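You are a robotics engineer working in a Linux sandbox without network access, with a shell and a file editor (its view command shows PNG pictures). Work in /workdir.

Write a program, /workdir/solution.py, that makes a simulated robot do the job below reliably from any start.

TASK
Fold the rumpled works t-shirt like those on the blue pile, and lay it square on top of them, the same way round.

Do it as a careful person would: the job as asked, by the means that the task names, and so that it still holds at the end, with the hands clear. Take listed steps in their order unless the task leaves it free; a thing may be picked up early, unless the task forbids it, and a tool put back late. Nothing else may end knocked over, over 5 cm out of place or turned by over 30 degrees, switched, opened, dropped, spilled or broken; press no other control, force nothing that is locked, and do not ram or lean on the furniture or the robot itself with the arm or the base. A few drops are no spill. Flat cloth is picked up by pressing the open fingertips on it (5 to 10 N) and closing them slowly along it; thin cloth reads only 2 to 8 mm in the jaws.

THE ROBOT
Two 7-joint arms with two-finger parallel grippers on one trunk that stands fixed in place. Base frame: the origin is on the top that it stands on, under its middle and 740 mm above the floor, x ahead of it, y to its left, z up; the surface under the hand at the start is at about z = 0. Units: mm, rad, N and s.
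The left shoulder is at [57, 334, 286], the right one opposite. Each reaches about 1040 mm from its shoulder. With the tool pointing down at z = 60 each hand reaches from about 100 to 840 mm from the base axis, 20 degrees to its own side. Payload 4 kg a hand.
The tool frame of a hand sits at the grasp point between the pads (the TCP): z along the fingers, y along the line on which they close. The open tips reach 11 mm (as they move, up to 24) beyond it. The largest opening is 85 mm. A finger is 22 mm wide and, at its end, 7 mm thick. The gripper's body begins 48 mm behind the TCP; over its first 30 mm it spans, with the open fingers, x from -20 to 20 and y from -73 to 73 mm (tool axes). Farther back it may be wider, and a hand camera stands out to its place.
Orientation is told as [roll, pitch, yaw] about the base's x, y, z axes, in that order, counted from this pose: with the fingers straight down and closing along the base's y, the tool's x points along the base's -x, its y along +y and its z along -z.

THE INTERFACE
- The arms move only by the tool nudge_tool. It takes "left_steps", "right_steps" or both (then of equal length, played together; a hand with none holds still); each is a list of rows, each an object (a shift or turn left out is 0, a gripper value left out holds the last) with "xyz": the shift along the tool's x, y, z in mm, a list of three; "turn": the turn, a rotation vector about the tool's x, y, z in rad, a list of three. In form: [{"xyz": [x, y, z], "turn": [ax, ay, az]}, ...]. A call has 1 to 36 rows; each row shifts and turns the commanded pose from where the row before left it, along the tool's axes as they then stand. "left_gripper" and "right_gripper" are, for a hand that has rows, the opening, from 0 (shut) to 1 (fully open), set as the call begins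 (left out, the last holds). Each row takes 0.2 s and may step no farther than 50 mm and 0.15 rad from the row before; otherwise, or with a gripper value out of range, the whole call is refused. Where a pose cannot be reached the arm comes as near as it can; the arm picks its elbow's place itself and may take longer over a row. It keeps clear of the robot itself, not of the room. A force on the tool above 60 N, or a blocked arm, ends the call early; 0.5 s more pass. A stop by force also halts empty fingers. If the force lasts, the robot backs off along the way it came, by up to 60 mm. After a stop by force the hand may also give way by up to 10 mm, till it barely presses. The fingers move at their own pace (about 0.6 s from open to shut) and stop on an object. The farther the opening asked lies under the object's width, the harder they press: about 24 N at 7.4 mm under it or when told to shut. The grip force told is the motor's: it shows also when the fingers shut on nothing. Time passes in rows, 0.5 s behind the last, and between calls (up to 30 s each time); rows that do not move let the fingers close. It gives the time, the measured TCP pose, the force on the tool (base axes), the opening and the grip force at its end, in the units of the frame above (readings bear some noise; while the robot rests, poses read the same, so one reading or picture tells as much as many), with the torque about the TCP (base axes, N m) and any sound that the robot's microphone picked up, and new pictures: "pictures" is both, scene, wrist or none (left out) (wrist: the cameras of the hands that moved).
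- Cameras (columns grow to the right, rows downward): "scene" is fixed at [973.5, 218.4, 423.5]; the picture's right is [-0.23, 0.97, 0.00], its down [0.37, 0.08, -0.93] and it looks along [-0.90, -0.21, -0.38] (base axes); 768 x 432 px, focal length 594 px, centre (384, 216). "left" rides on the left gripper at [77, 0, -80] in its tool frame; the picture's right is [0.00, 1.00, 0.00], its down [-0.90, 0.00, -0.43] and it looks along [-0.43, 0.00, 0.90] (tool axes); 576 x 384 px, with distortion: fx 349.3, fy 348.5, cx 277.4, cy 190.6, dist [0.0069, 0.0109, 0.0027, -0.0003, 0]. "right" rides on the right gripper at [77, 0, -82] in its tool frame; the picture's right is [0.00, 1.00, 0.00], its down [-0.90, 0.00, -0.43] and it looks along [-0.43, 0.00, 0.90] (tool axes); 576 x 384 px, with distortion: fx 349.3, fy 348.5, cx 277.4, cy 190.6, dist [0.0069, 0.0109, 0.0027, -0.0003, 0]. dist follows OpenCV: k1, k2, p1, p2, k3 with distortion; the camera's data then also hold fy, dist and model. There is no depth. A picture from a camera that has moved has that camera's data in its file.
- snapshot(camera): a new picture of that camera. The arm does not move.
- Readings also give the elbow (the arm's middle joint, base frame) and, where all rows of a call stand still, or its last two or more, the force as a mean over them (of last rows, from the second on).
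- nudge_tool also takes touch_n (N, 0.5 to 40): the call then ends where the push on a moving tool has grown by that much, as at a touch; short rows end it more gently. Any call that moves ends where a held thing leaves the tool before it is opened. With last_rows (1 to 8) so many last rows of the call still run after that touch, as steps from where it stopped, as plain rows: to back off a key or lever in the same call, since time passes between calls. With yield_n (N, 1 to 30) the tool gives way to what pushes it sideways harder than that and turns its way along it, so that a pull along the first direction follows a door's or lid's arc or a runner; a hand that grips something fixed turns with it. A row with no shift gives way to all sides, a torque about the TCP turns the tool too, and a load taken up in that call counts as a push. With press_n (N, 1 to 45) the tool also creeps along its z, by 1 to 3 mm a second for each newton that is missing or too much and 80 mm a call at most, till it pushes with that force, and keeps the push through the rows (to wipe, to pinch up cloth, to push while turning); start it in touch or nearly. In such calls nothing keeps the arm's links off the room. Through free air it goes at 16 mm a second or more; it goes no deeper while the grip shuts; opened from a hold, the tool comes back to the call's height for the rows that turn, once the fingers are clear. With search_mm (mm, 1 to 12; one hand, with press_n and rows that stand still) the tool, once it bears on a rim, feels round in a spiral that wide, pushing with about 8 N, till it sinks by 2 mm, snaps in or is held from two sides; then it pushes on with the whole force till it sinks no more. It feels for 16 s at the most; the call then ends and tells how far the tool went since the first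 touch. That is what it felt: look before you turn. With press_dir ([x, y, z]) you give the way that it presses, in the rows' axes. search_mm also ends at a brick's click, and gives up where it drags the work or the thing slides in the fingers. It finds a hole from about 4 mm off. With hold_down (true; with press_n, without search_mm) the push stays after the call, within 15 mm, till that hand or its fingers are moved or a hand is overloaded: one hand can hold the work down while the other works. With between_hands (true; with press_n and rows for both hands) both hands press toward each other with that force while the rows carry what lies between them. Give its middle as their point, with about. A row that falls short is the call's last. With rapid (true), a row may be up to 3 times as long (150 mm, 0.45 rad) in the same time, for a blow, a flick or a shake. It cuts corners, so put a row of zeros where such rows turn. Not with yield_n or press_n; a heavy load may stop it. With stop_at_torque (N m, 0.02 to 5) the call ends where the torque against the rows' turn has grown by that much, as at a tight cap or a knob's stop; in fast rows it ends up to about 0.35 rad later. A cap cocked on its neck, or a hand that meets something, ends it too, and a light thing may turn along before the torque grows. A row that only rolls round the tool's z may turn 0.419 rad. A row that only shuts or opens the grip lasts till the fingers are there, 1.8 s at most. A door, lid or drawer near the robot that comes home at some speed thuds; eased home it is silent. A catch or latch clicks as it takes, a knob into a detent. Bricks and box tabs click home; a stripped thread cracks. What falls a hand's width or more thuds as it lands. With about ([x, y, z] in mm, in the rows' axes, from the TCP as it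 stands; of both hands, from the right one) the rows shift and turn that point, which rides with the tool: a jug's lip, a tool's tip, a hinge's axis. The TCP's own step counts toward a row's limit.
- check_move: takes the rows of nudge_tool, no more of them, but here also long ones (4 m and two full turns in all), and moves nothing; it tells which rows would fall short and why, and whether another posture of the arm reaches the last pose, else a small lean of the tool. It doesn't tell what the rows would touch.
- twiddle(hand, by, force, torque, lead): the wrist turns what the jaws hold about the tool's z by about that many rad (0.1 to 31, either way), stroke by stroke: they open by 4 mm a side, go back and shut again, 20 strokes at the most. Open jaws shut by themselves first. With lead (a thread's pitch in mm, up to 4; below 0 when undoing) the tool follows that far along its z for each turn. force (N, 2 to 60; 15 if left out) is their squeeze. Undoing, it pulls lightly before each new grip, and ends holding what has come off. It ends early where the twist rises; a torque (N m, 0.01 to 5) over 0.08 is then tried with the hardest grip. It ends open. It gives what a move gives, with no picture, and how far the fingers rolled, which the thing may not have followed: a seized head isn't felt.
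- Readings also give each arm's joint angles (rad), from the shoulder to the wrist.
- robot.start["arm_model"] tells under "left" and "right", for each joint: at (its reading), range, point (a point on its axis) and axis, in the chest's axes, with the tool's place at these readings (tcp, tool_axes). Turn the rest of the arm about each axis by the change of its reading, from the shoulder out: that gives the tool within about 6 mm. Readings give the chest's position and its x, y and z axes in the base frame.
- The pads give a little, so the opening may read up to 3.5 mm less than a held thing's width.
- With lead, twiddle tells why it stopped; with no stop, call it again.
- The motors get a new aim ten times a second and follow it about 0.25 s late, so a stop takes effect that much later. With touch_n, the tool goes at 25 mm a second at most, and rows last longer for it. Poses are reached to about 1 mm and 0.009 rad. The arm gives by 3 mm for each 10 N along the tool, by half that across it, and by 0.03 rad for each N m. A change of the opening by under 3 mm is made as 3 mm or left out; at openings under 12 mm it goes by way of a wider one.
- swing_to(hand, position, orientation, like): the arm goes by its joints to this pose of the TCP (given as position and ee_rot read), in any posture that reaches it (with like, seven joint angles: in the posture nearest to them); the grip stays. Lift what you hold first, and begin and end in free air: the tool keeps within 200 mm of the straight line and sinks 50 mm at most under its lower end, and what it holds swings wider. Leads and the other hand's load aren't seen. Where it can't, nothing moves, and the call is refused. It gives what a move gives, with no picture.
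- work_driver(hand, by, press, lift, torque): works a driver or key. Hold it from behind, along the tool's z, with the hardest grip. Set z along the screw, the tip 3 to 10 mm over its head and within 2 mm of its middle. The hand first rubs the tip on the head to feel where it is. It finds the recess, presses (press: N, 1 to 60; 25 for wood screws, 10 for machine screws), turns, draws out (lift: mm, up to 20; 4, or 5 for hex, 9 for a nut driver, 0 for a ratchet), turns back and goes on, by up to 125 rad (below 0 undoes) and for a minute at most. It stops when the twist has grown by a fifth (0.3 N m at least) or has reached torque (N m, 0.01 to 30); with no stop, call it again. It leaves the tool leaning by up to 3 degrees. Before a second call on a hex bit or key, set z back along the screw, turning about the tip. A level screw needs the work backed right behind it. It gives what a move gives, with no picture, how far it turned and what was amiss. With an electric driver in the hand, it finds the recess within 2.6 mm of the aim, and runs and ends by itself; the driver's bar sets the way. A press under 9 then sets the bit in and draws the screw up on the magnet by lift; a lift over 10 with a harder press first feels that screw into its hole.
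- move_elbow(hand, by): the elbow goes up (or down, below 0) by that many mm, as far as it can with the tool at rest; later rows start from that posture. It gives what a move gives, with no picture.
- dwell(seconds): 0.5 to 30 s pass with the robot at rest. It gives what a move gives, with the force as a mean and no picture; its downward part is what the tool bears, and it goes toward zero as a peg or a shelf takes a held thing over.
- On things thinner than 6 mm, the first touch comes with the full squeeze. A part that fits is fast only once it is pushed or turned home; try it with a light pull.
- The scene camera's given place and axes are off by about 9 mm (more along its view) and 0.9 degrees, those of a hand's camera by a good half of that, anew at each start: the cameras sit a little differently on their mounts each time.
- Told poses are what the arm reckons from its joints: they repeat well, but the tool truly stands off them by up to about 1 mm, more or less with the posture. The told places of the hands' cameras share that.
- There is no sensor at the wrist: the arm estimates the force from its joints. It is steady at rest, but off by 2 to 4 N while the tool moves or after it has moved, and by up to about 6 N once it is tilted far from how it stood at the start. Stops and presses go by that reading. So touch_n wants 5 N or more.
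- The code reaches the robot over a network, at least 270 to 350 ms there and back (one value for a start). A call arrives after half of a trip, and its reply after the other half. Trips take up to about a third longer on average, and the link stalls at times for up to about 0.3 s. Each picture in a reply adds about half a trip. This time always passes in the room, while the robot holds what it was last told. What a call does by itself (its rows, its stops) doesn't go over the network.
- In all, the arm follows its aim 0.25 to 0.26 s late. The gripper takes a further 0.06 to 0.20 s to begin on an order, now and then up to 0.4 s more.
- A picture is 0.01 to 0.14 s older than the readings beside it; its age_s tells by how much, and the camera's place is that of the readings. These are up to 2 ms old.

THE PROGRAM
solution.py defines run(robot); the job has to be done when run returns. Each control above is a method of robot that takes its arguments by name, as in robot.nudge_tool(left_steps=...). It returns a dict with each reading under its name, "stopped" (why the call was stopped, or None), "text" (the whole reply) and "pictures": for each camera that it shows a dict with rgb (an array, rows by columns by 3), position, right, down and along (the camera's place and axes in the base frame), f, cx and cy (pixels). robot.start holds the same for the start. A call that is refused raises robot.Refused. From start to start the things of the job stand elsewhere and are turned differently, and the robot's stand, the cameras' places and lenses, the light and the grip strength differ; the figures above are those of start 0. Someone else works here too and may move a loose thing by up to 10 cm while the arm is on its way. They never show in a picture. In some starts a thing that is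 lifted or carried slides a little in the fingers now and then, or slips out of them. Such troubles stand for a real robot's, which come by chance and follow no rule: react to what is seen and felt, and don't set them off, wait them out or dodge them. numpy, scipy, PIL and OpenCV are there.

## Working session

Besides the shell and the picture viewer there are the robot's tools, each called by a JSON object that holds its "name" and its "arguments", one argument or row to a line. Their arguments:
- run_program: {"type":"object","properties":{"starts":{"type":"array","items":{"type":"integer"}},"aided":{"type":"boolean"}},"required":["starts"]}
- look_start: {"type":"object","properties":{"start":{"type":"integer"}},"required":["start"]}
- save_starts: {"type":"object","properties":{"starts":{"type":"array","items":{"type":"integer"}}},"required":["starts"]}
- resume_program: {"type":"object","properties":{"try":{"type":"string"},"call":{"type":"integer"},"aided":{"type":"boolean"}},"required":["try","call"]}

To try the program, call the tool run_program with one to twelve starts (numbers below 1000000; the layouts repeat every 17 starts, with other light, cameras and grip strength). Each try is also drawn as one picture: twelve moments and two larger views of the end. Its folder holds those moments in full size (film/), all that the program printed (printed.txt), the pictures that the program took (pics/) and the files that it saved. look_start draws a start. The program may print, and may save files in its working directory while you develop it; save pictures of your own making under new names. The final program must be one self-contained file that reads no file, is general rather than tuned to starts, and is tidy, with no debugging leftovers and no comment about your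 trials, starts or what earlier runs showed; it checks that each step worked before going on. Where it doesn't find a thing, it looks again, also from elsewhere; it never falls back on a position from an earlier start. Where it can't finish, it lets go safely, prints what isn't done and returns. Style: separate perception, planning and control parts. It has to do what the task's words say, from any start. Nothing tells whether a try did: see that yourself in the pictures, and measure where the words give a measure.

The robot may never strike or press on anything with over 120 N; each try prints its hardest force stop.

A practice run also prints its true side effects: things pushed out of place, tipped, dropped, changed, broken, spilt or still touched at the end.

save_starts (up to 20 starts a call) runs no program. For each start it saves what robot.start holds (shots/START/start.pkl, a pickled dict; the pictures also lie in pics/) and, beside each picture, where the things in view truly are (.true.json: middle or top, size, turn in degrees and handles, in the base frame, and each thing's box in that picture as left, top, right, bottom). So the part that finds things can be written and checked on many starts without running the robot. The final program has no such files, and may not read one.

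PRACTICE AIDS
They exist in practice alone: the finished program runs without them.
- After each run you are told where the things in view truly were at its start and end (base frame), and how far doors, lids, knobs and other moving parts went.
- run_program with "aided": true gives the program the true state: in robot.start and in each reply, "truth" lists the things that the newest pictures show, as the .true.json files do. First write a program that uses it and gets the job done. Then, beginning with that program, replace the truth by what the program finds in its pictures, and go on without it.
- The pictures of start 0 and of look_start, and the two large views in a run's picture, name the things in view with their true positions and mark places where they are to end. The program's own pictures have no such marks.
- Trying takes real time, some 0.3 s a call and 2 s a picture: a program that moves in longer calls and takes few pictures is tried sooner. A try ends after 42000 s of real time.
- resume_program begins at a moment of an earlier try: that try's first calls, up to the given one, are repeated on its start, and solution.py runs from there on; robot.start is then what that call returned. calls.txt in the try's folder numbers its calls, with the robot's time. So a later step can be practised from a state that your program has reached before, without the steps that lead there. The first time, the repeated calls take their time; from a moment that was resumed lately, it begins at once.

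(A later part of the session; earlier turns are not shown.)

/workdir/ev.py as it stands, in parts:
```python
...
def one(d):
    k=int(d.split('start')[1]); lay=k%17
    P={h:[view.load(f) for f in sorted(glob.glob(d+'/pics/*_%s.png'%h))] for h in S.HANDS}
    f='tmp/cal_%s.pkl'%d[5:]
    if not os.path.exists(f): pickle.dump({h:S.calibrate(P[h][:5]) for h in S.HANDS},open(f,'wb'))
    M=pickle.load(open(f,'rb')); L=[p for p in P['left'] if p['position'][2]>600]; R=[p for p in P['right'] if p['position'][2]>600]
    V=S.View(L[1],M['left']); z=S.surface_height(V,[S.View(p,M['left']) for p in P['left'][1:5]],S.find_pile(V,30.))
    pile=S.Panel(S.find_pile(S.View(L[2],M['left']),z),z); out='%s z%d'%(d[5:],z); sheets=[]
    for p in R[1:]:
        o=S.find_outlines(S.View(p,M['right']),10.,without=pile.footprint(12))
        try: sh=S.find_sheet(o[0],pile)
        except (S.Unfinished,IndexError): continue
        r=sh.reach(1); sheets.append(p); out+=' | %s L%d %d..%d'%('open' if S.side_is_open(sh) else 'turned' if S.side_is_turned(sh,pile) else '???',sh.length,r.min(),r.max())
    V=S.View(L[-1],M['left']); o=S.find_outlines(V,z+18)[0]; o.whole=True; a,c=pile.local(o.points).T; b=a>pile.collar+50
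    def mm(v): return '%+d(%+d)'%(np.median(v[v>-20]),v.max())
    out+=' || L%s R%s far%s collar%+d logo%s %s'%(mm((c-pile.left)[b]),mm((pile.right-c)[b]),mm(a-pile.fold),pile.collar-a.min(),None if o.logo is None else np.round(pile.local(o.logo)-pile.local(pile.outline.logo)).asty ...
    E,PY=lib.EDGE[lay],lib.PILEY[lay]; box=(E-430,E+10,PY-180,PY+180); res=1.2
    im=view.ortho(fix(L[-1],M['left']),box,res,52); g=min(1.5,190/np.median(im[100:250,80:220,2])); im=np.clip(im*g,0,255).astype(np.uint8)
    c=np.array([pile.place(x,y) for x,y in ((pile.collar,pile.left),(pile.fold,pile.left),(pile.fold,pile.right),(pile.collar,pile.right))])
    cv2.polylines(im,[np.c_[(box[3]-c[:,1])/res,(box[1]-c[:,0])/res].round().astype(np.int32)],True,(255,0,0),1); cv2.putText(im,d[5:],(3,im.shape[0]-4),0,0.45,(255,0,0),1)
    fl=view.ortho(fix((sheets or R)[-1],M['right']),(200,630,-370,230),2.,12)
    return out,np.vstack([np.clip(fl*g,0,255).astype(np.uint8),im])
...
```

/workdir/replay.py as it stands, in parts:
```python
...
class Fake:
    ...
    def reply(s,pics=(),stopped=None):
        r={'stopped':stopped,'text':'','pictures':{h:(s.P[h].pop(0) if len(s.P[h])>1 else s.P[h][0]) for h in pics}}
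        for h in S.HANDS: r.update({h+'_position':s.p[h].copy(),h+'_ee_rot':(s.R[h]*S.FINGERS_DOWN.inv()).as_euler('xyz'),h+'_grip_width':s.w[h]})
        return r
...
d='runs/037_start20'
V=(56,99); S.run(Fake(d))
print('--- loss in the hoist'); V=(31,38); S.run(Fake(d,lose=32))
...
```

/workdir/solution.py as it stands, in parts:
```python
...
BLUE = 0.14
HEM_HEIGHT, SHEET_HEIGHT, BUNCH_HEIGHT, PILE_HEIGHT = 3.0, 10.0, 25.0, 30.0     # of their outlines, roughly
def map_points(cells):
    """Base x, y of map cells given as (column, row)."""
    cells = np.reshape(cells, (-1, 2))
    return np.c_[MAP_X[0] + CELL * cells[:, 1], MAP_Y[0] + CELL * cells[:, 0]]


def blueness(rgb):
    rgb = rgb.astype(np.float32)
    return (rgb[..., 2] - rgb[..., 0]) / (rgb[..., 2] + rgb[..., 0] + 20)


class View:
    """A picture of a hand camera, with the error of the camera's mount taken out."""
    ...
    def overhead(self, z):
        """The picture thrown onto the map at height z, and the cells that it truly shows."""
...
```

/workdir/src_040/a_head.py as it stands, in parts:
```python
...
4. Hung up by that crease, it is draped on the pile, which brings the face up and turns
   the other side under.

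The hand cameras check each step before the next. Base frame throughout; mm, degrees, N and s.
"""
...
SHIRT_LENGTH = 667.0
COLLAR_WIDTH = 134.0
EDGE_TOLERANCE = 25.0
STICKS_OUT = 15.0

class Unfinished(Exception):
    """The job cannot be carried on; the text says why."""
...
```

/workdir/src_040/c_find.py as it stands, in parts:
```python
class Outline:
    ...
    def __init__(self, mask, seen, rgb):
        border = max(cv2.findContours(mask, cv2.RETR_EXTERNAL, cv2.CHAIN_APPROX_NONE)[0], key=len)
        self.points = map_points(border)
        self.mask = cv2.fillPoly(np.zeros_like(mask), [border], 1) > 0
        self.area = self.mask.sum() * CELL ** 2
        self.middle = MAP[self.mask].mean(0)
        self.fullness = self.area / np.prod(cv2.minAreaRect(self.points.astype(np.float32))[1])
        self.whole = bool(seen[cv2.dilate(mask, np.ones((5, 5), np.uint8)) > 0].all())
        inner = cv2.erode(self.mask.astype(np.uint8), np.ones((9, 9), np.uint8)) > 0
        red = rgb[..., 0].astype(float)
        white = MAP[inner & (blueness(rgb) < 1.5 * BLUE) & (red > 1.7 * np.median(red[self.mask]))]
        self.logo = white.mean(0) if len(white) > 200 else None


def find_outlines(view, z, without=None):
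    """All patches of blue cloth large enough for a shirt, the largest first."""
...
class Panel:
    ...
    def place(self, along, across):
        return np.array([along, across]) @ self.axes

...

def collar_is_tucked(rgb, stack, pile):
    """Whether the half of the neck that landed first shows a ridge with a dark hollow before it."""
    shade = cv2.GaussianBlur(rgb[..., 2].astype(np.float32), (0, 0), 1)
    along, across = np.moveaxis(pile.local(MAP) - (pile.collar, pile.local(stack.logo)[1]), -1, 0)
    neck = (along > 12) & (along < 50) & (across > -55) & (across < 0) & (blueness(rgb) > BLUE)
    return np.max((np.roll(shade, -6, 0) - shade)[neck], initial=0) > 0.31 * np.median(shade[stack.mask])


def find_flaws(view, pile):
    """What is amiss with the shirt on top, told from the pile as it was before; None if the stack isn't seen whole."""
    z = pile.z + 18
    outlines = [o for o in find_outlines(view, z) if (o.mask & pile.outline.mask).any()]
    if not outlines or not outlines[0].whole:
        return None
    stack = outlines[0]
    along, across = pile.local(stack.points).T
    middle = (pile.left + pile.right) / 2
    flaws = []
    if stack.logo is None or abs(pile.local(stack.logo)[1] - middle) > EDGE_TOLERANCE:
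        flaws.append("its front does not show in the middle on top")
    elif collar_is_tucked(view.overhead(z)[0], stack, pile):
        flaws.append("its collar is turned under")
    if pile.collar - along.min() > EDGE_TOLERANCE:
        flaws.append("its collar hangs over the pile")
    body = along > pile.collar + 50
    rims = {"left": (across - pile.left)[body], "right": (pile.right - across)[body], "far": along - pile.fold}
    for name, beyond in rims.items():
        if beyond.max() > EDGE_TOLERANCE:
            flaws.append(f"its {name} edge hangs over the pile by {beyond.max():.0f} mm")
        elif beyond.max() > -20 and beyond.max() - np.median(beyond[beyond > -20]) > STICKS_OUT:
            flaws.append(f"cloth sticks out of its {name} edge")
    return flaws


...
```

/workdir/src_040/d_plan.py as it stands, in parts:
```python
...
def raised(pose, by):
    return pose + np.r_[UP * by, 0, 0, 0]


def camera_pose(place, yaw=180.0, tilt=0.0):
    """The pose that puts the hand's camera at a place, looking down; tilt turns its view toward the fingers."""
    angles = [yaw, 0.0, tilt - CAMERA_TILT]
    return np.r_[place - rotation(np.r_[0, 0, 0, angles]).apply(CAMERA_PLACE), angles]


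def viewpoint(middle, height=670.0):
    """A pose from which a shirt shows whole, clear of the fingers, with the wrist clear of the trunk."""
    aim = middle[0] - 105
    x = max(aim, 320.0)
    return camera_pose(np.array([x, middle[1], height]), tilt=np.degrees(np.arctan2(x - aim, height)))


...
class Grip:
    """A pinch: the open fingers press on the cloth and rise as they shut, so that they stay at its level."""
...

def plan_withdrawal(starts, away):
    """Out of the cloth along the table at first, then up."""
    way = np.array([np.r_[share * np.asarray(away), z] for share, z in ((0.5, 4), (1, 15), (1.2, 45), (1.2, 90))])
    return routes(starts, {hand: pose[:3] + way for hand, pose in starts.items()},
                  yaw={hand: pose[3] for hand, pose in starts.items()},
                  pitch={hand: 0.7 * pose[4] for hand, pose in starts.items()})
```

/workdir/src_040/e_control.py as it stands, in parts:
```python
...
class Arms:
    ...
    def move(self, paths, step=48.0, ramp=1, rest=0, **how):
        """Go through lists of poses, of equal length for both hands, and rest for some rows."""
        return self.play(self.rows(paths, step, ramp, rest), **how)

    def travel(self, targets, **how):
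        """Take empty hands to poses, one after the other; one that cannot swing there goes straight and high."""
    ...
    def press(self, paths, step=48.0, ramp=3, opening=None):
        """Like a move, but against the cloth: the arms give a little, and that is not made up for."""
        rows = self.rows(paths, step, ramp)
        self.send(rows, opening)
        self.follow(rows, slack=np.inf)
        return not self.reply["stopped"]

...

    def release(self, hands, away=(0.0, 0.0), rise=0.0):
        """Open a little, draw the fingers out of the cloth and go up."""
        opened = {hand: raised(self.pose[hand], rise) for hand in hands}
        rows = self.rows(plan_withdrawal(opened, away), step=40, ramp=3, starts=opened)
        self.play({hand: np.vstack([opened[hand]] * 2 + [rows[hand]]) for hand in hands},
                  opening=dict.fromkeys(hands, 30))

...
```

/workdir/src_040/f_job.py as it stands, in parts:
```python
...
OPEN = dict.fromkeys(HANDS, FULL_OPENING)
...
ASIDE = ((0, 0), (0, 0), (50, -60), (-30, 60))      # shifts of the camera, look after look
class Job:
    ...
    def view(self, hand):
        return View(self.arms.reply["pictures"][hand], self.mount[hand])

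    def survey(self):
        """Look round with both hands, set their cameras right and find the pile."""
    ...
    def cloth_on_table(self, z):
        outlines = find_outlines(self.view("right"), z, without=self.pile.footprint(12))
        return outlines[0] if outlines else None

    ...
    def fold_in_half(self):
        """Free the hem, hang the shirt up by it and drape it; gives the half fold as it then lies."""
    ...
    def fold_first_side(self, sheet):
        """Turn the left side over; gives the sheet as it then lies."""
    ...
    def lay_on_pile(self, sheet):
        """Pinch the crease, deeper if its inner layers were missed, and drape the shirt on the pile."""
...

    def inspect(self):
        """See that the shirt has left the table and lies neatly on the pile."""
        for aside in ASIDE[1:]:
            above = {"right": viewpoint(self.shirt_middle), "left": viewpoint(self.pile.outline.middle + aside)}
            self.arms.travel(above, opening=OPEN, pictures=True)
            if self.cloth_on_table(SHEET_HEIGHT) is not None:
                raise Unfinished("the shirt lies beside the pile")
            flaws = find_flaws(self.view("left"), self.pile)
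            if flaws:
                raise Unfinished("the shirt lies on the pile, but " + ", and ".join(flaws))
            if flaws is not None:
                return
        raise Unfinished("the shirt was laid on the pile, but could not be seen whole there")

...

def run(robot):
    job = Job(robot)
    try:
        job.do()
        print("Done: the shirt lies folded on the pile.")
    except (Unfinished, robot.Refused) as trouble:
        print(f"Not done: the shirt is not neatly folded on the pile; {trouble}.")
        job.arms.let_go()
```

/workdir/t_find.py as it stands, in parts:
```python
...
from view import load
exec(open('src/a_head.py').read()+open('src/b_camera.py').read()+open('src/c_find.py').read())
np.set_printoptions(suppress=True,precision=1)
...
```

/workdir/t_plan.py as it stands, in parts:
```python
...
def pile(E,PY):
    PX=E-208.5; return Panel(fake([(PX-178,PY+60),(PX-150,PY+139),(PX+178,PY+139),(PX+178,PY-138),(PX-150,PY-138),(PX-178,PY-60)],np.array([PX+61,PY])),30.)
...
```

View /workdir/tmp/m.png

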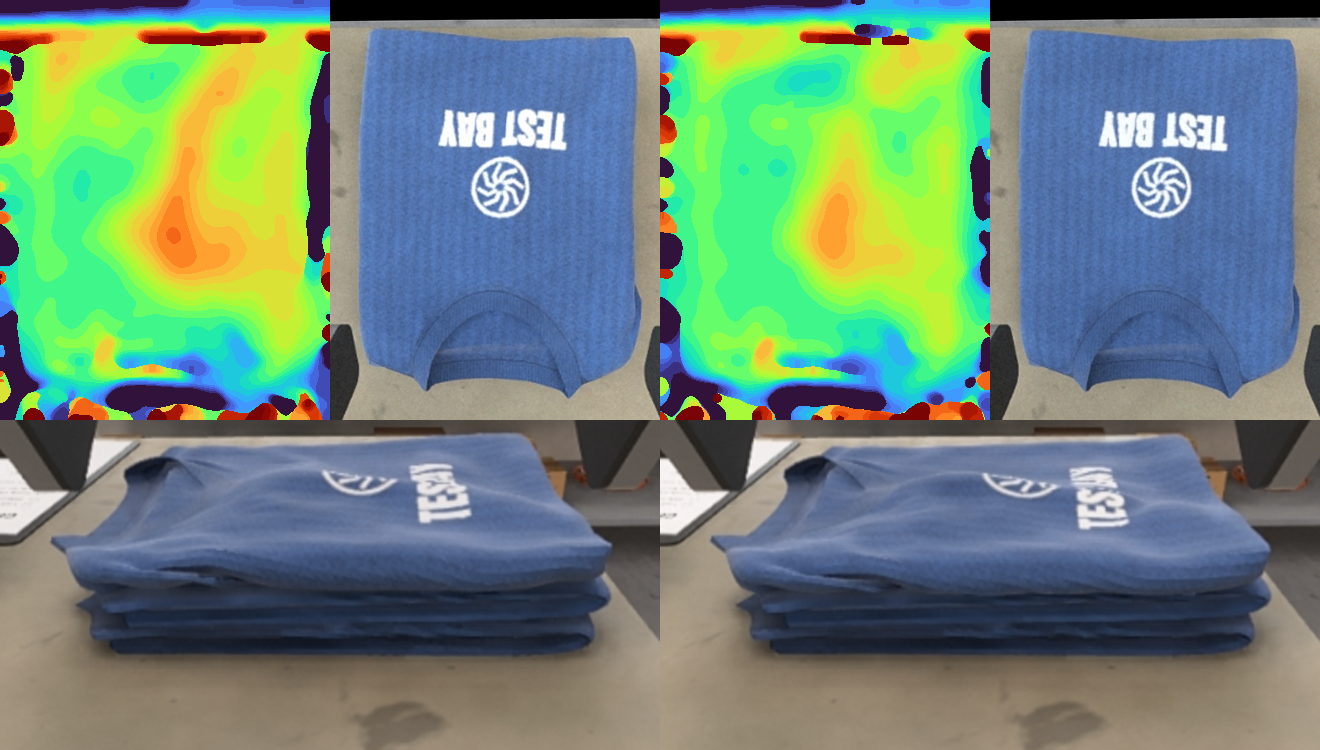

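```bash
cd /workdir && grep -v cloth runs/042_start211/log.txt | cut -c1-120 | sed -n 1,45p
```

```text
layout 7 None /workdir/runs/042_start211
      panel z30 deg 0.8 collar 202 fold 559 len 357 left 505 right 227 w 278 neck 363 logo [441.6 367.5] full 0.94 True
1 [0] t=209.6 22:38:45  | l [279, 373, 566] F0 w84.7 | r [383, 2, 206] F2 w85.2
2 move.play[2] t=210.9 22:38:53  | l [279, 373, 566] F0 w84.7 | r [383, 2, 206] F1 w85.2
3 [0] t=214.2 22:39:02  | l [318, 373, 344] F0 w84.7 | r [383, 2, 206] F1 w85.2
4 move.play[2] t=215.5 22:39:06  | l [318, 373, 344] F0 w84.7 | r [383, 2, 206] F1 w85.2
5 play[4] t=217.4 22:39:12  | l [318, 483, 343] F0 w84.7 | r [383, 2, 206] F1 w85.2
6 play[6] t=219.7 22:39:20  | l [318, 262, 343] F0 w84.7 | r [383, 2, 206] F1 w85.2
7 play[4] t=221.8 22:39:27  | l [408, 374, 344] F0 w84.7 | r [383, 2, 206] F1 w85.2
8 play[6] t=224.4 22:39:35  | l [302, 292, 126] F0 w49.9 | r [383, 2, 206] F1 w85.2
9 [3] t=225.8 22:40:23  | l [303, 292, 72] F0 w49.9 | r [383, 2, 207] F1 w85.2
10 play[3] t=227.4 22:41:41  | l [302, 293, 127] F-2 w49.9 | r [383, 2, 206] F1 w85.2
11 play[2] t=228.7 22:41:45  | l [363, 293, 126] F0 w49.9 | r [383, 2, 206] F1 w85.2
12 [3] t=230.2 22:42:18  | l [363, 294, 72] F2 w49.9 | r [383, 2, 207] F1 w85.2
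13 play[3] t=231.7 22:44:30  | l [363, 293, 127] F-2 w49.9 | r [383, 2, 206] F1 w85.2
14 play[2] t=233.0 22:44:35  | l [423, 294, 126] F0 w49.9 | r [383, 2, 207] F1 w85.2
15 [3] t=234.5 22:45:14  | l [423, 294, 72] F2 w49.9 | r [383, 2, 206] F1 w85.2
16 play[3] t=236.0 22:46:50  | l [422, 294, 126] F-1 w49.9 | r [383, 2, 206] F1 w85.2
17 play[2] t=237.4 22:46:54  | l [483, 295, 126] F0 w49.9 | r [383, 2, 206] F1 w85.2
18 [3] t=238.9 22:47:43  | l [483, 295, 72] F1 w49.9 | r [383, 2, 206] F1 w85.2
19 play[3] t=240.3 22:48:55  | l [483, 295, 126] F-2 w49.9 | r [383, 2, 206] F1 w85.2
20 play[5] t=243.0 22:49:06  | l [302, 449, 126] F0 w49.9 | r [383, 2, 206] F1 w85.2
21 [3] t=244.5 22:49:34  | l [302, 449, 71] F1 w49.9 | r [383, 2, 207] F1 w85.2
22 play[3] t=246.7 22:50:20  | l [301, 449, 126] F0 w49.9 | r [383, 2, 206] F1 w85.2
23 play[2] t=248.2 22:50:24  | l [361, 449, 126] F-1 w49.9 | r [383, 2, 206] F1 w85.2
24 [3] t=249.7 22:50:54  | l [361, 449, 72] F2 w49.9 | r [383, 2, 207] F1 w85.2
25 play[3] t=251.2 22:52:06  | l [362, 450, 126] F-2 w49.9 | r [383, 2, 206] F1 w85.2
26 play[2] t=252.5 22:52:08  | l [422, 450, 126] F0 w49.9 | r [383, 2, 207] F1 w85.2
27 [3] t=254.0 22:52:35  | l [421, 450, 71] F0 w49.9 | r [383, 2, 206] F1 w85.2
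28 play[3] t=255.5 22:53:31  | l [421, 450, 126] F-1 w49.9 | r [383, 2, 206] F1 w85.2
29 play[2] t=256.8 22:53:33  | l [481, 451, 126] F0 w49.9 | r [383, 2, 207] F1 w85.2
30 [3] t=258.4 22:53:57  | l [481, 451, 72] F0 w49.9 | r [383, 2, 206] F1 w85.2
31 play[3] t=259.9 22:54:44  | l [481, 451, 126] F-1 w49.9 | r [383, 2, 206] F1 w85.2
32 [0] t=263.6 22:54:49  | l [318, 373, 344] F0 w49.9 | r [383, 2, 206] F1 w85.2
33 move.play[2] t=265.3 22:54:55  | l [318, 373, 344] F0 w84.7 | r [383, 2, 206] F1 w85.2
34 play[4] t=267.4 22:55:00  | l [318, 484, 344] F0 w84.7 | r [383, 2, 206] F1 w85.2
35 play[6] t=269.6 22:55:05  | l [318, 263, 343] F-1 w84.7 | r [383, 2, 206] F1 w85.2
36 play[4] t=272.3 22:55:12  | l [408, 372, 345] F0 w85.2 | r [383, 2, 206] F1 w85.2
37 [0] t=273.5 22:55:14  | l [408, 372, 344] F0 w85.2 | r [383, 2, 206] F1 w85.2
38 move.play[2] t=274.8 22:55:17  | l [408, 372, 344] F0 w85.2 | r [383, 2, 206] F1 w85.2
Done: the shirt lies folded on the pile.
```

```bash
cd /workdir && python3 - <<'E'
def sub(f,a,b):
    s=open(f).read(); assert s.count(a)==1,(f,a); open(f,'w').write(s.replace(a,b))
sub('src/a_head.py','''   the other side under.
''','''   the other side under.
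5. It is patted smooth.
''')
sub('src/c_find.py','''def collar_is_tucked(rgb, stack, pile):
    """Whether the half of the neck that landed first shows a ridge with a dark hollow before it."""
    shade = cv2.GaussianBlur(rgb[..., 2].astype(np.float32), (0, 0), 1)
''','''def find_stack(view, pile):
    """The outline of the pile with the shirt on top of it, or None if that isn't seen whole."""
    outlines = find_outlines(view, pile.z + FOLDED_THICKNESS)
    return next((o for o in outlines if o.whole and (o.mask & pile.outline.mask).any()), None)


def collar_is_tucked(stack, pile):
    """Whether the right half of the neck shows a ridge with a dark hollow before it."""
    shade = cv2.GaussianBlur(stack.rgb[..., 2].astype(np.float32), (0, 0), 1)
''')
sub('src/c_find.py','(blueness(rgb) > BLUE)\n    return np.max','(blueness(stack.rgb) > BLUE)\n    return np.max')
sub('src/c_find.py','''def find_flaws(view, pile):
    """What is amiss with the shirt on top, told from the pile as it was before; None if the stack isn't seen whole."""
    z = pile.z + 18
    outlines = [o for o in find_outlines(view, z) if (o.mask & pile.outline.mask).any()]
    if not outlines or not outlines[0].whole:
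        return None
    stack = outlines[0]
''','''def find_flaws(stack, pile):
    """What is amiss with the shirt on top of the stack, told from the pile as it was before."""
''')
sub('src/c_find.py','collar_is_tucked(view.overhead(z)[0], stack, pile)','collar_is_tucked(stack, pile)')
sub('src/c_find.py','''        self.points = map_points(border)
''','''        self.rgb = rgb
        self.points = map_points(border)
''')
sub('src/a_head.py','''COLLAR_WIDTH = 134.0
''','''COLLAR_WIDTH = 134.0
FOLDED_THICKNESS = 20.0
''')
sub('src/d_plan.py','''def plan_withdrawal(''','''def plan_pats(stack, pile):
    """Places for the fingertips all over the laid shirt, line by line, that press it down to its thickness."""
    lines = [[(along, across) for along in np.linspace(-75, 130, 4)[::way]]
             for across, way in ((85, 1), (0, -1), (-85, 1))]
    return [Grip(stack.middle + pile.place(*offset), 180 + pile.heading, 42, pile.z + FOLDED_THICKNESS + 1)
            for line in lines for offset in line]


def plan_withdrawal(''')
sub('src/e_control.py','''    def release(self''','''    def pat(self, hand, pats, clear=50.0):
        """Press the open fingertips down at one place after another, and lift them clear in between."""
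        self.travel({hand: pats[0].above(hand, 2 * clear)}, opening={hand: pats[0].opening})
        for pat in pats:
            pose = pat.pose(hand)
            if not self.press({hand: [raised(self.pose[hand], clear), raised(pose, clear), pose]}):
                break
        self.move({hand: [raised(self.pose[hand], 2 * clear)]}, ramp=3)

    def release(self''')
s=open('src/f_job.py').read(); a=s.index('    def inspect(self):'); b=s.index('def run(robot)')
s=s[:a]+'''    def seek_stack(self):
        """See that the shirt has left the table; gives the outline of the pile with the shirt on top."""
        for aside in ASIDE[1:]:
            above = {"right": viewpoint(self.shirt_middle), "left": viewpoint(self.pile.outline.middle + aside)}
            self.arms.travel(above, opening=OPEN, pictures=True)
            if self.cloth_on_table(SHEET_HEIGHT) is not None:
                raise Unfinished("the shirt lies beside the pile")
            stack = find_stack(self.view("left"), self.pile)
            if stack is not None:
                return stack
        raise Unfinished("the shirt was laid on the pile, but could not be seen whole there")

    def smooth(self):
        self.arms.pat("left", plan_pats(self.seek_stack(), self.pile))

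    def inspect(self):
        flaws = find_flaws(self.seek_stack(), self.pile)
        if flaws:
            raise Unfinished("the shirt lies on the pile, but " + ", and ".join(flaws))

    def do(self):
        self.survey()
        self.lay_on_pile(self.fold_first_side(self.fold_in_half()))
        self.smooth()
        self.inspect()


'''+s[b:]
open('src/f_job.py','w').write(s)
sub('ev.py',"o=S.find_outlines(V,z+18)[0]","o=S.find_outlines(V,z+20)[0]")
sub('ev.py',"S.find_flaws(V,pile)","S.find_flaws(o,pile)")
E
cat > var.py <<'E'

VARIANTS={}
def _stereo(s,tag):
    m=s.pile.outline.middle
    for k,d in enumerate(((-30,0),(-30,110),(-30,-110),(60,0))):
        c=np.array([max(m[0]+d[0],330),m[1]+d[1],450.])
        s.arms.travel({'left':camera_pose(c)},opening={'left':85},pictures=True) if k==0 else s.arms.move({'left':[camera_pose(c)]},rest=1,pictures=True)
        pickle.dump(View(s.arms.reply['pictures']['left'],s.mount['left']).__dict__,open('st_%s_%d.pkl'%(tag,k),'wb'))
    s.arms.travel({'right':camera_pose(np.array([m[0],m[1]-480,230.]),90,60)},opening={'right':85},pictures=True)
_sm0=Job.smooth
def _sm(s):
    s.seek_stack(); _stereo(s,'a'); _sm0(s); _stereo(s,'b')
Job.smooth=_sm
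E
./build.sh; sed -i 's/^V=(56,99); S.run/V=(59,99); S.run/' replay.py; python3 replay.py 2>&1 | head -24; python3 - <<'E'
import sys; sys.path.insert(0,'/workdir')
import solution as S, numpy as np
for x in (370,430,490):
  for y in (370,530):
    class P: heading=1.; z=30.; place=staticmethod(lambda a,c: np.array([a,c]))
    class T: middle=np.array([x,y],float)
    print(x,y,[int(g.pose('left')[5]) for g in S.plan_pats(T,P)])
E
./build.sh dev.py var.py
```

```text
59 lay_on_pile.lay.carry.move.play 10 ([618, 241, 72], 7) ([369, 235, 71], 7)
60 lay_on_pile.lay.release.play 7 ([618, 218, 179], 30) ([368, 211, 177], 30)
61 smooth.seek_stack.travel 0 ([618, 218, 179], 30) ([292, -145, 564], 30)
62 smooth.seek_stack.travel 0 ([342, 373, 564], 30) ([292, -145, 564], 30)
63 smooth.seek_stack.travel.move.play 2 ([342, 373, 564], 85) ([292, -145, 564], 85)
64 smooth.pat.travel 0 ([402, 457, 179], 85) ([292, -145, 564], 85)
65 smooth.pat.travel.move.play 2 ([402, 457, 179], 42) ([292, -145, 564], 85)
66 smooth.pat.press 7 ([402, 457, 79], 42) ([292, -145, 564], 85)
67 smooth.pat.press 6 ([471, 458, 79], 42) ([292, -145, 564], 85)
68 smooth.pat.press 6 ([539, 459, 79], 42) ([292, -145, 564], 85)
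69 smooth.pat.press 6 ([607, 460, 79], 42) ([292, -145, 564], 85)
70 smooth.pat.press 6 ([608, 375, 79], 42) ([292, -145, 564], 85)
71 smooth.pat.press 6 ([540, 374, 79], 42) ([292, -145, 564], 85)
72 smooth.pat.press 6 ([472, 373, 79], 42) ([292, -145, 564], 85)
73 smooth.pat.press 6 ([403, 372, 79], 42) ([292, -145, 564], 85)
74 smooth.pat.press 6 ([404, 287, 79], 42) ([292, -145, 564], 85)
75 smooth.pat.press 6 ([473, 288, 79], 42) ([292, -145, 564], 85)
76 smooth.pat.press 6 ([541, 289, 79], 42) ([292, -145, 564], 85)
77 smooth.pat.press 6 ([609, 290, 79], 42) ([292, -145, 564], 85)
78 smooth.pat.move.play 5 ([609, 290, 179], 42) ([292, -145, 564], 85)
79 inspect.seek_stack.travel 0 ([609, 290, 179], 42) ([292, -145, 564], 85)
80 inspect.seek_stack.travel 0 ([342, 373, 564], 42) ([292, -145, 564], 85)
81 inspect.seek_stack.travel.move.play 2 ([342, 373, 564], 85) ([292, -145, 564], 85)
Done: the shirt lies folded on the pile.
370 370 [0, 0, 0, 0, 0, 0, 0, 4, 4, 0, 0, 0]
370 530 [0, 0, 0, 0, 0, 0, 0, 0, 0, 0, 0, 0]
430 370 [0, 0, 0, 0, 0, 0, 0, 0, 0, 0, 0, 0]
430 530 [0, 0, 0, 0, 0, 0, 0, 0, 0, 0, 0, 0]
490 370 [0, 0, 0, 0, 0, 0, 0, 0, 0, 0, 0, 0]
490 530 [0, 0, 0, 0, 0, 0, 0, 0, 0, 0, 0, 0]
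```

{"name": "run_program", "arguments": {
  "starts": [104,26,204,205,210,213],
  "aided": true
}}

```text
start 104: the program ran to its end; ended at 276 s after 95 calls; force stops 0; side effects: none; picture: runs/043_start104/film.png
truly, at the start (base frame, mm): works t-shirt middle [434.0, -26.0, 12.0], its own corners (two of the hem, then the upper outer ends) [[326.0, 166.0, 2.0], [437.0, -319.0, 2.0], [486.0, -29.0, 34.0], [579.0, 8.0, 28.0]], the middle of its top edge [227.0, 16.0, 2.0], 37% lying open; folded works t-shirt middle [476.0, 424.0, 29.0], turned 91.0 degrees; folded works t-shirt middle [459.0, 419.0, 9.0], turned 89.0 degrees
truly, at the end (base frame, mm): works t-shirt middle [494.0, 423.0, 50.0], its own corners (two of the hem, then the upper outer ends) [[375.0, 423.0, 41.0], [361.0, 456.0, 41.0], [446.0, 381.0, 40.0], [450.0, 425.0, 44.0]], the middle of its top edge [297.0, 425.0, 41.0], 29% lying open
Done: the shirt lies folded on the pile.

start 26: the program ran to its end; ended at 291 s after 95 calls; force stops 0; side effects: none; picture: runs/043_start26/film.png
truly, at the start (base frame, mm): works t-shirt middle [366.0, 43.0, 12.0], its own corners (two of the hem, then the upper outer ends) [[263.0, 238.0, 2.0], [362.0, -250.0, 2.0], [418.0, 39.0, 34.0], [512.0, 74.0, 28.0]], the middle of its top edge [161.0, 91.0, 2.0], 37% lying open; folded works t-shirt middle [376.0, 524.0, 29.0], turned 91.0 degrees; folded works t-shirt middle [359.0, 519.0, 9.0], turned 89.0 degrees
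truly, at the end (base frame, mm): works t-shirt middle [392.0, 520.0, 50.0], its own corners (two of the hem, then the upper outer ends) [[258.0, 517.0, 42.0], [250.0, 571.0, 41.0], [361.0, 486.0, 40.0], [333.0, 549.0, 44.0]], the middle of its top edge [201.0, 516.0, 41.0], 28% lying open
Done: the shirt lies folded on the pile.

start 204: the program ran to its end; ended at 284 s after 98 calls; force stops 0; side effects: none; picture: runs/043_start204/film.png
truly, at the start (base frame, mm): works t-shirt middle [460.0, 43.0, 12.0], its own corners (two of the hem, then the upper outer ends) [[426.0, 261.0, 2.0], [362.0, -232.0, 2.0], [508.0, 23.0, 34.0], [608.0, 26.0, 28.0]], the middle of its top edge [281.0, 155.0, 2.0], 37% lying open; folded works t-shirt middle [477.0, 524.0, 29.0], turned 91.0 degrees; folded works t-shirt middle [459.0, 519.0, 9.0], turned 89.0 degrees
truly, at the end (base frame, mm): works t-shirt middle [486.0, 528.0, 51.0], its own corners (two of the hem, then the upper outer ends) [[351.0, 534.0, 41.0], [326.0, 590.0, 41.0], [447.0, 481.0, 40.0], [436.0, 545.0, 44.0]], the middle of its top edge [298.0, 520.0, 41.0], 28% lying open
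Done: the shirt lies folded on the pile.

start 205: the program ran to its end; ended at 285 s after 95 calls; force stops 0; side effects: none; picture: runs/043_start205/film.png
truly, at the start (base frame, mm): works t-shirt middle [313.0, 13.0, 12.0], its own corners (two of the hem, then the upper outer ends) [[217.0, 211.0, 2.0], [298.0, -279.0, 2.0], [364.0, 7.0, 34.0], [459.0, 39.0, 28.0]], the middle of its top edge [109.0, 68.0, 2.0], 37% lying open; folded works t-shirt middle [377.0, 474.0, 29.0], turned 91.0 degrees; folded works t-shirt middle [359.0, 469.0, 9.0], turned 89.0 degrees
truly, at the end (base frame, mm): works t-shirt middle [391.0, 470.0, 50.0], its own corners (two of the hem, then the upper outer ends) [[256.0, 466.0, 41.0], [247.0, 530.0, 41.0], [344.0, 443.0, 40.0], [351.0, 474.0, 44.0]], the middle of its top edge [199.0, 464.0, 41.0], 29% lying open
Done: the shirt lies folded on the pile.

start 210: the program ran to its end; ended at 274 s after 95 calls; force stops 0; side effects: none; picture: runs/043_start210/film.png
truly, at the start (base frame, mm): works t-shirt middle [427.0, -88.0, 12.0], its own corners (two of the hem, then the upper outer ends) [[368.0, 124.0, 2.0], [360.0, -373.0, 2.0], [477.0, -103.0, 34.0], [576.0, -89.0, 28.0]], the middle of its top edge [237.0, 3.0, 2.0], 37% lying open; folded works t-shirt middle [477.0, 374.0, 29.0], turned 91.0 degrees; folded works t-shirt middle [459.0, 369.0, 9.0], turned 89.0 degrees
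truly, at the end (base frame, mm): works t-shirt middle [491.0, 370.0, 50.0], its own corners (two of the hem, then the upper outer ends) [[371.0, 370.0, 41.0], [357.0, 405.0, 44.0], [427.0, 331.0, 40.0], [467.0, 401.0, 44.0]], the middle of its top edge [291.0, 368.0, 41.0], 29% lying open
Done: the shirt lies folded on the pile.

start 213: the program ran to its end; ended at 294 s after 99 calls; force stops 0; side effects: none; picture: runs/043_start213/film.png
truly, at the start (base frame, mm): works t-shirt middle [366.0, 43.0, 12.0], its own corners (two of the hem, then the upper outer ends) [[263.0, 238.0, 2.0], [362.0, -250.0, 2.0], [418.0, 39.0, 34.0], [512.0, 74.0, 28.0]], the middle of its top edge [161.0, 91.0, 2.0], 37% lying open; folded works t-shirt middle [376.0, 524.0, 29.0], turned 91.0 degrees; folded works t-shirt middle [359.0, 519.0, 9.0], turned 89.0 degrees
truly, at the end (base frame, mm): works t-shirt middle [441.0, 538.0, 52.0], its own corners (two of the hem, then the upper outer ends) [[469.0, 584.0, 52.0], [558.0, 442.0, 39.0], [382.0, 485.0, 40.0], [325.0, 552.0, 49.0]], the middle of its top edge [213.0, 529.0, 41.0], 30% lying open
Not done: the shirt is not neatly folded on the pile; the shirt lies on the pile, but its far edge hangs over the pile by 44 mm.
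99 move.play[1] t=293.4 00:16:35  | l [279, 524, 566] F-1 w84.8 | r [283, -115, 564] F0 w85.1
```

```bash
cd /workdir; python3 ev.py 043; grep -n 'fold_in_half.seek_sheet.*play\|fold_first\|lay_on_pile\|cloth\|panel z10' runs/043_start213/log.txt | sed -n '/seek_sheet/,$p' | cut -c1-170 | head -60; for d in runs/043_*; do echo $d $(grep -o 'top [0-9]*' $d/log.txt | tail -14 | cut -c5- ) '| F' $(grep 'pat.press' $d/log.txt | sed 's/| r.*//' | grep -o 'F-\?[0-9]*' | tr -d F); done
```

```text
043_start104 z30 | open L378 218..231 | turned L383 105..128 || L+4(+6) R-4(+0) far+3(+11) collar+8 logo[-6  1] []
043_start204 z30 | open L360 240..251 | turned L366 109..121 || L+4(+7) R-6(-1) far-7(+0) collar+9 logo[-6 -1] []
043_start205 z30 | open L364 230..243 | turned L366 113..125 || L+3(+6) R+0(+6) far-2(+3) collar+9 logo[ -9 -14] []
043_start210 z27 | open L376 227..244 | turned L381 110..119 || L+0(+1) R-1(+3) far-3(+0) collar+16 logo[-17  -2] []
043_start213 z30 | open L365 232..251 | turned L366 108..113 || L+1(+5) R-7(-3) far+24(+43) collar+3 logo[ 3 -1] ['its far edge hangs over the pile by 44 mm']
043_start26 z33 | open L358 228..246 | turned L362 112..123 || L+0(+1) R+0(+6) far-3(+4) collar+5 logo[ -2 -14] []
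53:38 fold_in_half.seek_sheet.seek.travel.move.play[2] t=124.9 23:40:49  | l [279, 525, 566] F-1 w85.1 | r [283, -50, 565] F0 w84.8
54:      cloth [[291, 185, 4], [289, -291, 5], [440, -285, 1], [432, 172, 1]] neck [229.0, -59.0, 2.0] top 35.0 c [427.0, -57.0, 8.0] size None
56:      panel z10 deg 0.3 collar 220 fold 586 len 366 left 191 right -291 w 482 neck -60 logo None full 0.84 True
57:39 fold_first_side.take.travel[0] t=128.8 23:41:02  | l [279, 525, 566] F-1 w85.1 | r [382, 174, 121] F0 w84.8
58:40 fold_first_side.take.travel[0] t=133.1 23:41:10  | l [558, 177, 120] F0 w85.1 | r [382, 174, 121] F0 w84.8
59:41 fold_first_side.take.travel.move.play[2] t=134.3 23:41:14  | l [558, 177, 120] F0 w85.1 | r [382, 174, 121] F0 w84.8
60:      cloth [[291, 185, 4], [289, -291, 5], [440, -285, 1], [432, 172, 1]] neck [229.0, -59.0, 2.0] top 35.0 c [427.0, -57.0, 8.0] size None
61:42 fold_first_side.take.pinch.press[5] t=136.6 23:41:30  | l [559, 177, 21] F2 w64.3 | r [382, 174, 24] F5 w56.3
62:43 fold_first_side.take.pinch.press[1] t=138.1 23:42:12  | l [561, 174, 27] F11 w19.2 | r [384, 174, 28] F10 w19.2
63:44 fold_first_side.take.pinch.press[1] t=139.8 23:43:13  | l [559, 176, 28] F6 w6.7 | r [383, 174, 29] F7 w5.6
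64:45 fold_first_side.lay.carry.move.play[10] t=142.9 23:45:03  | l [564, 2, 53] F0 w4.5 | r [389, -45, 51] F-2 w4.5
65:46 fold_first_side.lay.release.play[7] t=145.6 23:46:43  | l [563, -31, 145] F-1 w30.4 | r [386, -81, 143] F-1 w29.6
66:47 fold_first_side.seek_sheet.seek.travel[0] t=151.6 23:46:57  | l [279, 524, 566] F0 w30.4 | r [386, -81, 143] F-1 w29.6
67:48 fold_first_side.seek_sheet.seek.travel[0] t=156.5 23:47:07  | l [279, 524, 566] F0 w30.4 | r [282, -61, 565] F0 w29.6
68:49 fold_first_side.seek_sheet.seek.travel.move.play[2] t=158.1 23:47:11  | l [279, 524, 566] F0 w85.1 | r [282, -61, 565] F0 w84.8
69:      cloth [[301, -88, 17], [301, -274, 3], [443, -282, 1], [405, -1, 61]] neck [234.0, -46.0, 2.0] top 61.0 c [432.0, -82.0, 12.0] size None
71:      panel z10 deg 1.9 collar 224 fold 590 len 366 left 60 right -281 w 340 neck -53 logo None full 0.85 True
72:50 lay_on_pile.take.travel[0] t=163.4 23:47:21  | l [279, 524, 566] F0 w85.1 | r [309, 50, 125] F1 w84.8
73:51 lay_on_pile.take.travel[0] t=168.6 23:47:29  | l [557, 62, 124] F-1 w85.1 | r [309, 50, 125] F1 w84.8
74:52 lay_on_pile.take.travel.move.play[2] t=169.8 23:47:33  | l [557, 62, 125] F-1 w85.1 | r [309, 50, 125] F1 w84.8
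75:      cloth [[301, -88, 17], [301, -274, 3], [443, -282, 1], [405, -1, 61]] neck [234.0, -46.0, 2.0] top 61.0 c [432.0, -82.0, 12.0] size None
76:53 lay_on_pile.take.pinch.press[5] t=172.1 23:47:56  | l [558, 61, 28] F4 w56.8 | r [309, 51, 29] F7 w57.3
77:54 lay_on_pile.take.pinch.press[1] t=173.6 23:48:50  | l [558, 60, 32] F9 w20.0 | r [311, 51, 33] F15 w20.8
78:55 lay_on_pile.take.pinch.press[1] t=175.3 23:50:03  | l [558, 61, 33] F5 w7.2 | r [311, 53, 33] F10 w6.4
79:56 lay_on_pile.lay.carry.move.play[11] t=178.4 23:52:15  | l [555, 66, 390] F-2 w5.1 | r [309, 42, 387] F0 w4.8
80:57 lay_on_pile.lay.carry.move.play[17] t=182.7 23:55:24  | l [509, 479, 539] F-2 w4.8 | r [279, 445, 519] F-4 w4.8
81:58 lay_on_pile.lay.carry.move.play[9] t=185.4 23:56:58  | l [516, 629, 314] F-2 w4.8 | r [272, 604, 290] F-5 w4.8
82:59 lay_on_pile.lay.carry.move.play[10] t=188.3 23:58:38  | l [522, 394, 66] F-2 w4.8 | r [274, 392, 64] F-3 w4.8
83:60 lay_on_pile.lay.release.play[7] t=190.8 23:59:43  | l [522, 369, 172] F-1 w29.6 | r [275, 368, 172] F-4 w29.6
87:      cloth [[469, 584, 53], [557, 442, 39], [381, 486, 40], [325, 550, 52]] neck [213.0, 528.0, 41.0] top 100.0 c [440.0, 537.0, 56.0] size None
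90:      cloth [[469, 584, 53], [557, 442, 39], [381, 486, 40], [325, 550, 52]] neck [213.0, 528.0, 41.0] top 100.0 c [440.0, 537.0, 56.0] size None
92:      cloth [[469, 584, 53], [557, 442, 39], [381, 486, 40], [325, 550, 52]] neck [213.0, 528.0, 41.0] top 100.0 c [440.0, 537.0, 56.0] size None
94:      cloth [[469, 584, 53], [557, 442, 39], [381, 486, 40], [325, 550, 52]] neck [213.0, 528.0, 41.0] top 100.0 c [440.0, 537.0, 56.0] size None
96:      cloth [[469, 584, 53], [557, 442, 39], [381, 486, 40], [325, 550, 52]] neck [213.0, 528.0, 41.0] top 100.0 c [440.0, 537.0, 56.0] size None
99:      cloth [[469, 584, 53], [557, 442, 39], [381, 486, 40], [325, 550, 52]] neck [213.0, 528.0, 41.0] top 100.0 c [440.0, 537.0, 56.0] size None
103:      cloth [[469, 584, 53], [557, 442, 39], [381, 486, 40], [325, 550, 52]] neck [213.0, 528.0, 41.0] top 100.0 c [440.0, 537.0, 56.0] size None
121:      cloth [[469, 584, 52], [558, 442, 39], [382, 485, 40], [325, 552, 49]] neck [213.0, 529.0, 41.0] top 85.0 c [441.0, 538.0, 52.0] size None
123:      cloth [[469, 584, 52], [558, 442, 39], [382, 485, 40], [325, 552, 49]] neck [213.0, 529.0, 41.0] top 85.0 c [441.0, 538.0, 52.0] size None
125:      cloth [[469, 584, 52], [558, 442, 39], [382, 485, 40], [325, 552, 49]] neck [213.0, 529.0, 41.0] top 85.0 c [441.0, 538.0, 52.0] size None
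127:      cloth [[469, 584, 52], [558, 442, 39], [382, 485, 40], [325, 552, 49]] neck [213.0, 529.0, 41.0] top 85.0 c [441.0, 538.0, 52.0] size None
130:      cloth [[469, 584, 52], [558, 442, 39], [382, 485, 40], [325, 552, 49]] neck [213.0, 529.0, 41.0] top 85.0 c [441.0, 538.0, 52.0] size None
134:      cloth [[469, 584, 52], [558, 442, 39], [382, 485, 40], [325, 552, 49]] neck [213.0, 529.0, 41.0] top 85.0 c [441.0, 538.0, 52.0] size None
runs/043_start104 54 77 77 77 77 77 77 77 75 75 75 75 75 75 | F 4 4 4 3 2 5 7 4 3 6 4 4
runs/043_start204 56 76 76 76 76 76 76 76 72 72 72 72 72 72 | F 2 1 2 1 0 3 4 1 2 3 2 5
runs/043_start205 58 78 78 78 78 78 78 78 70 70 70 70 70 70 | F 0 0 0 2 0 0 3 0 0 2 2 2
runs/043_start210 59 79 79 79 79 79 79 79 74 74 74 74 74 74 | F 4 3 4 4 2 6 5 2 4 7 7 4
runs/043_start213 61 100 100 100 100 100 100 100 85 85 85 85 85 85 | F -1 0 6 6 2 5 0 -1 0 -1 0 3
runs/043_start26 57 75 75 75 75 75 75 75 72 72 72 72 72 72 | F 0 -1 0 -1 -2 1 0 0 0 0 -1 0
```

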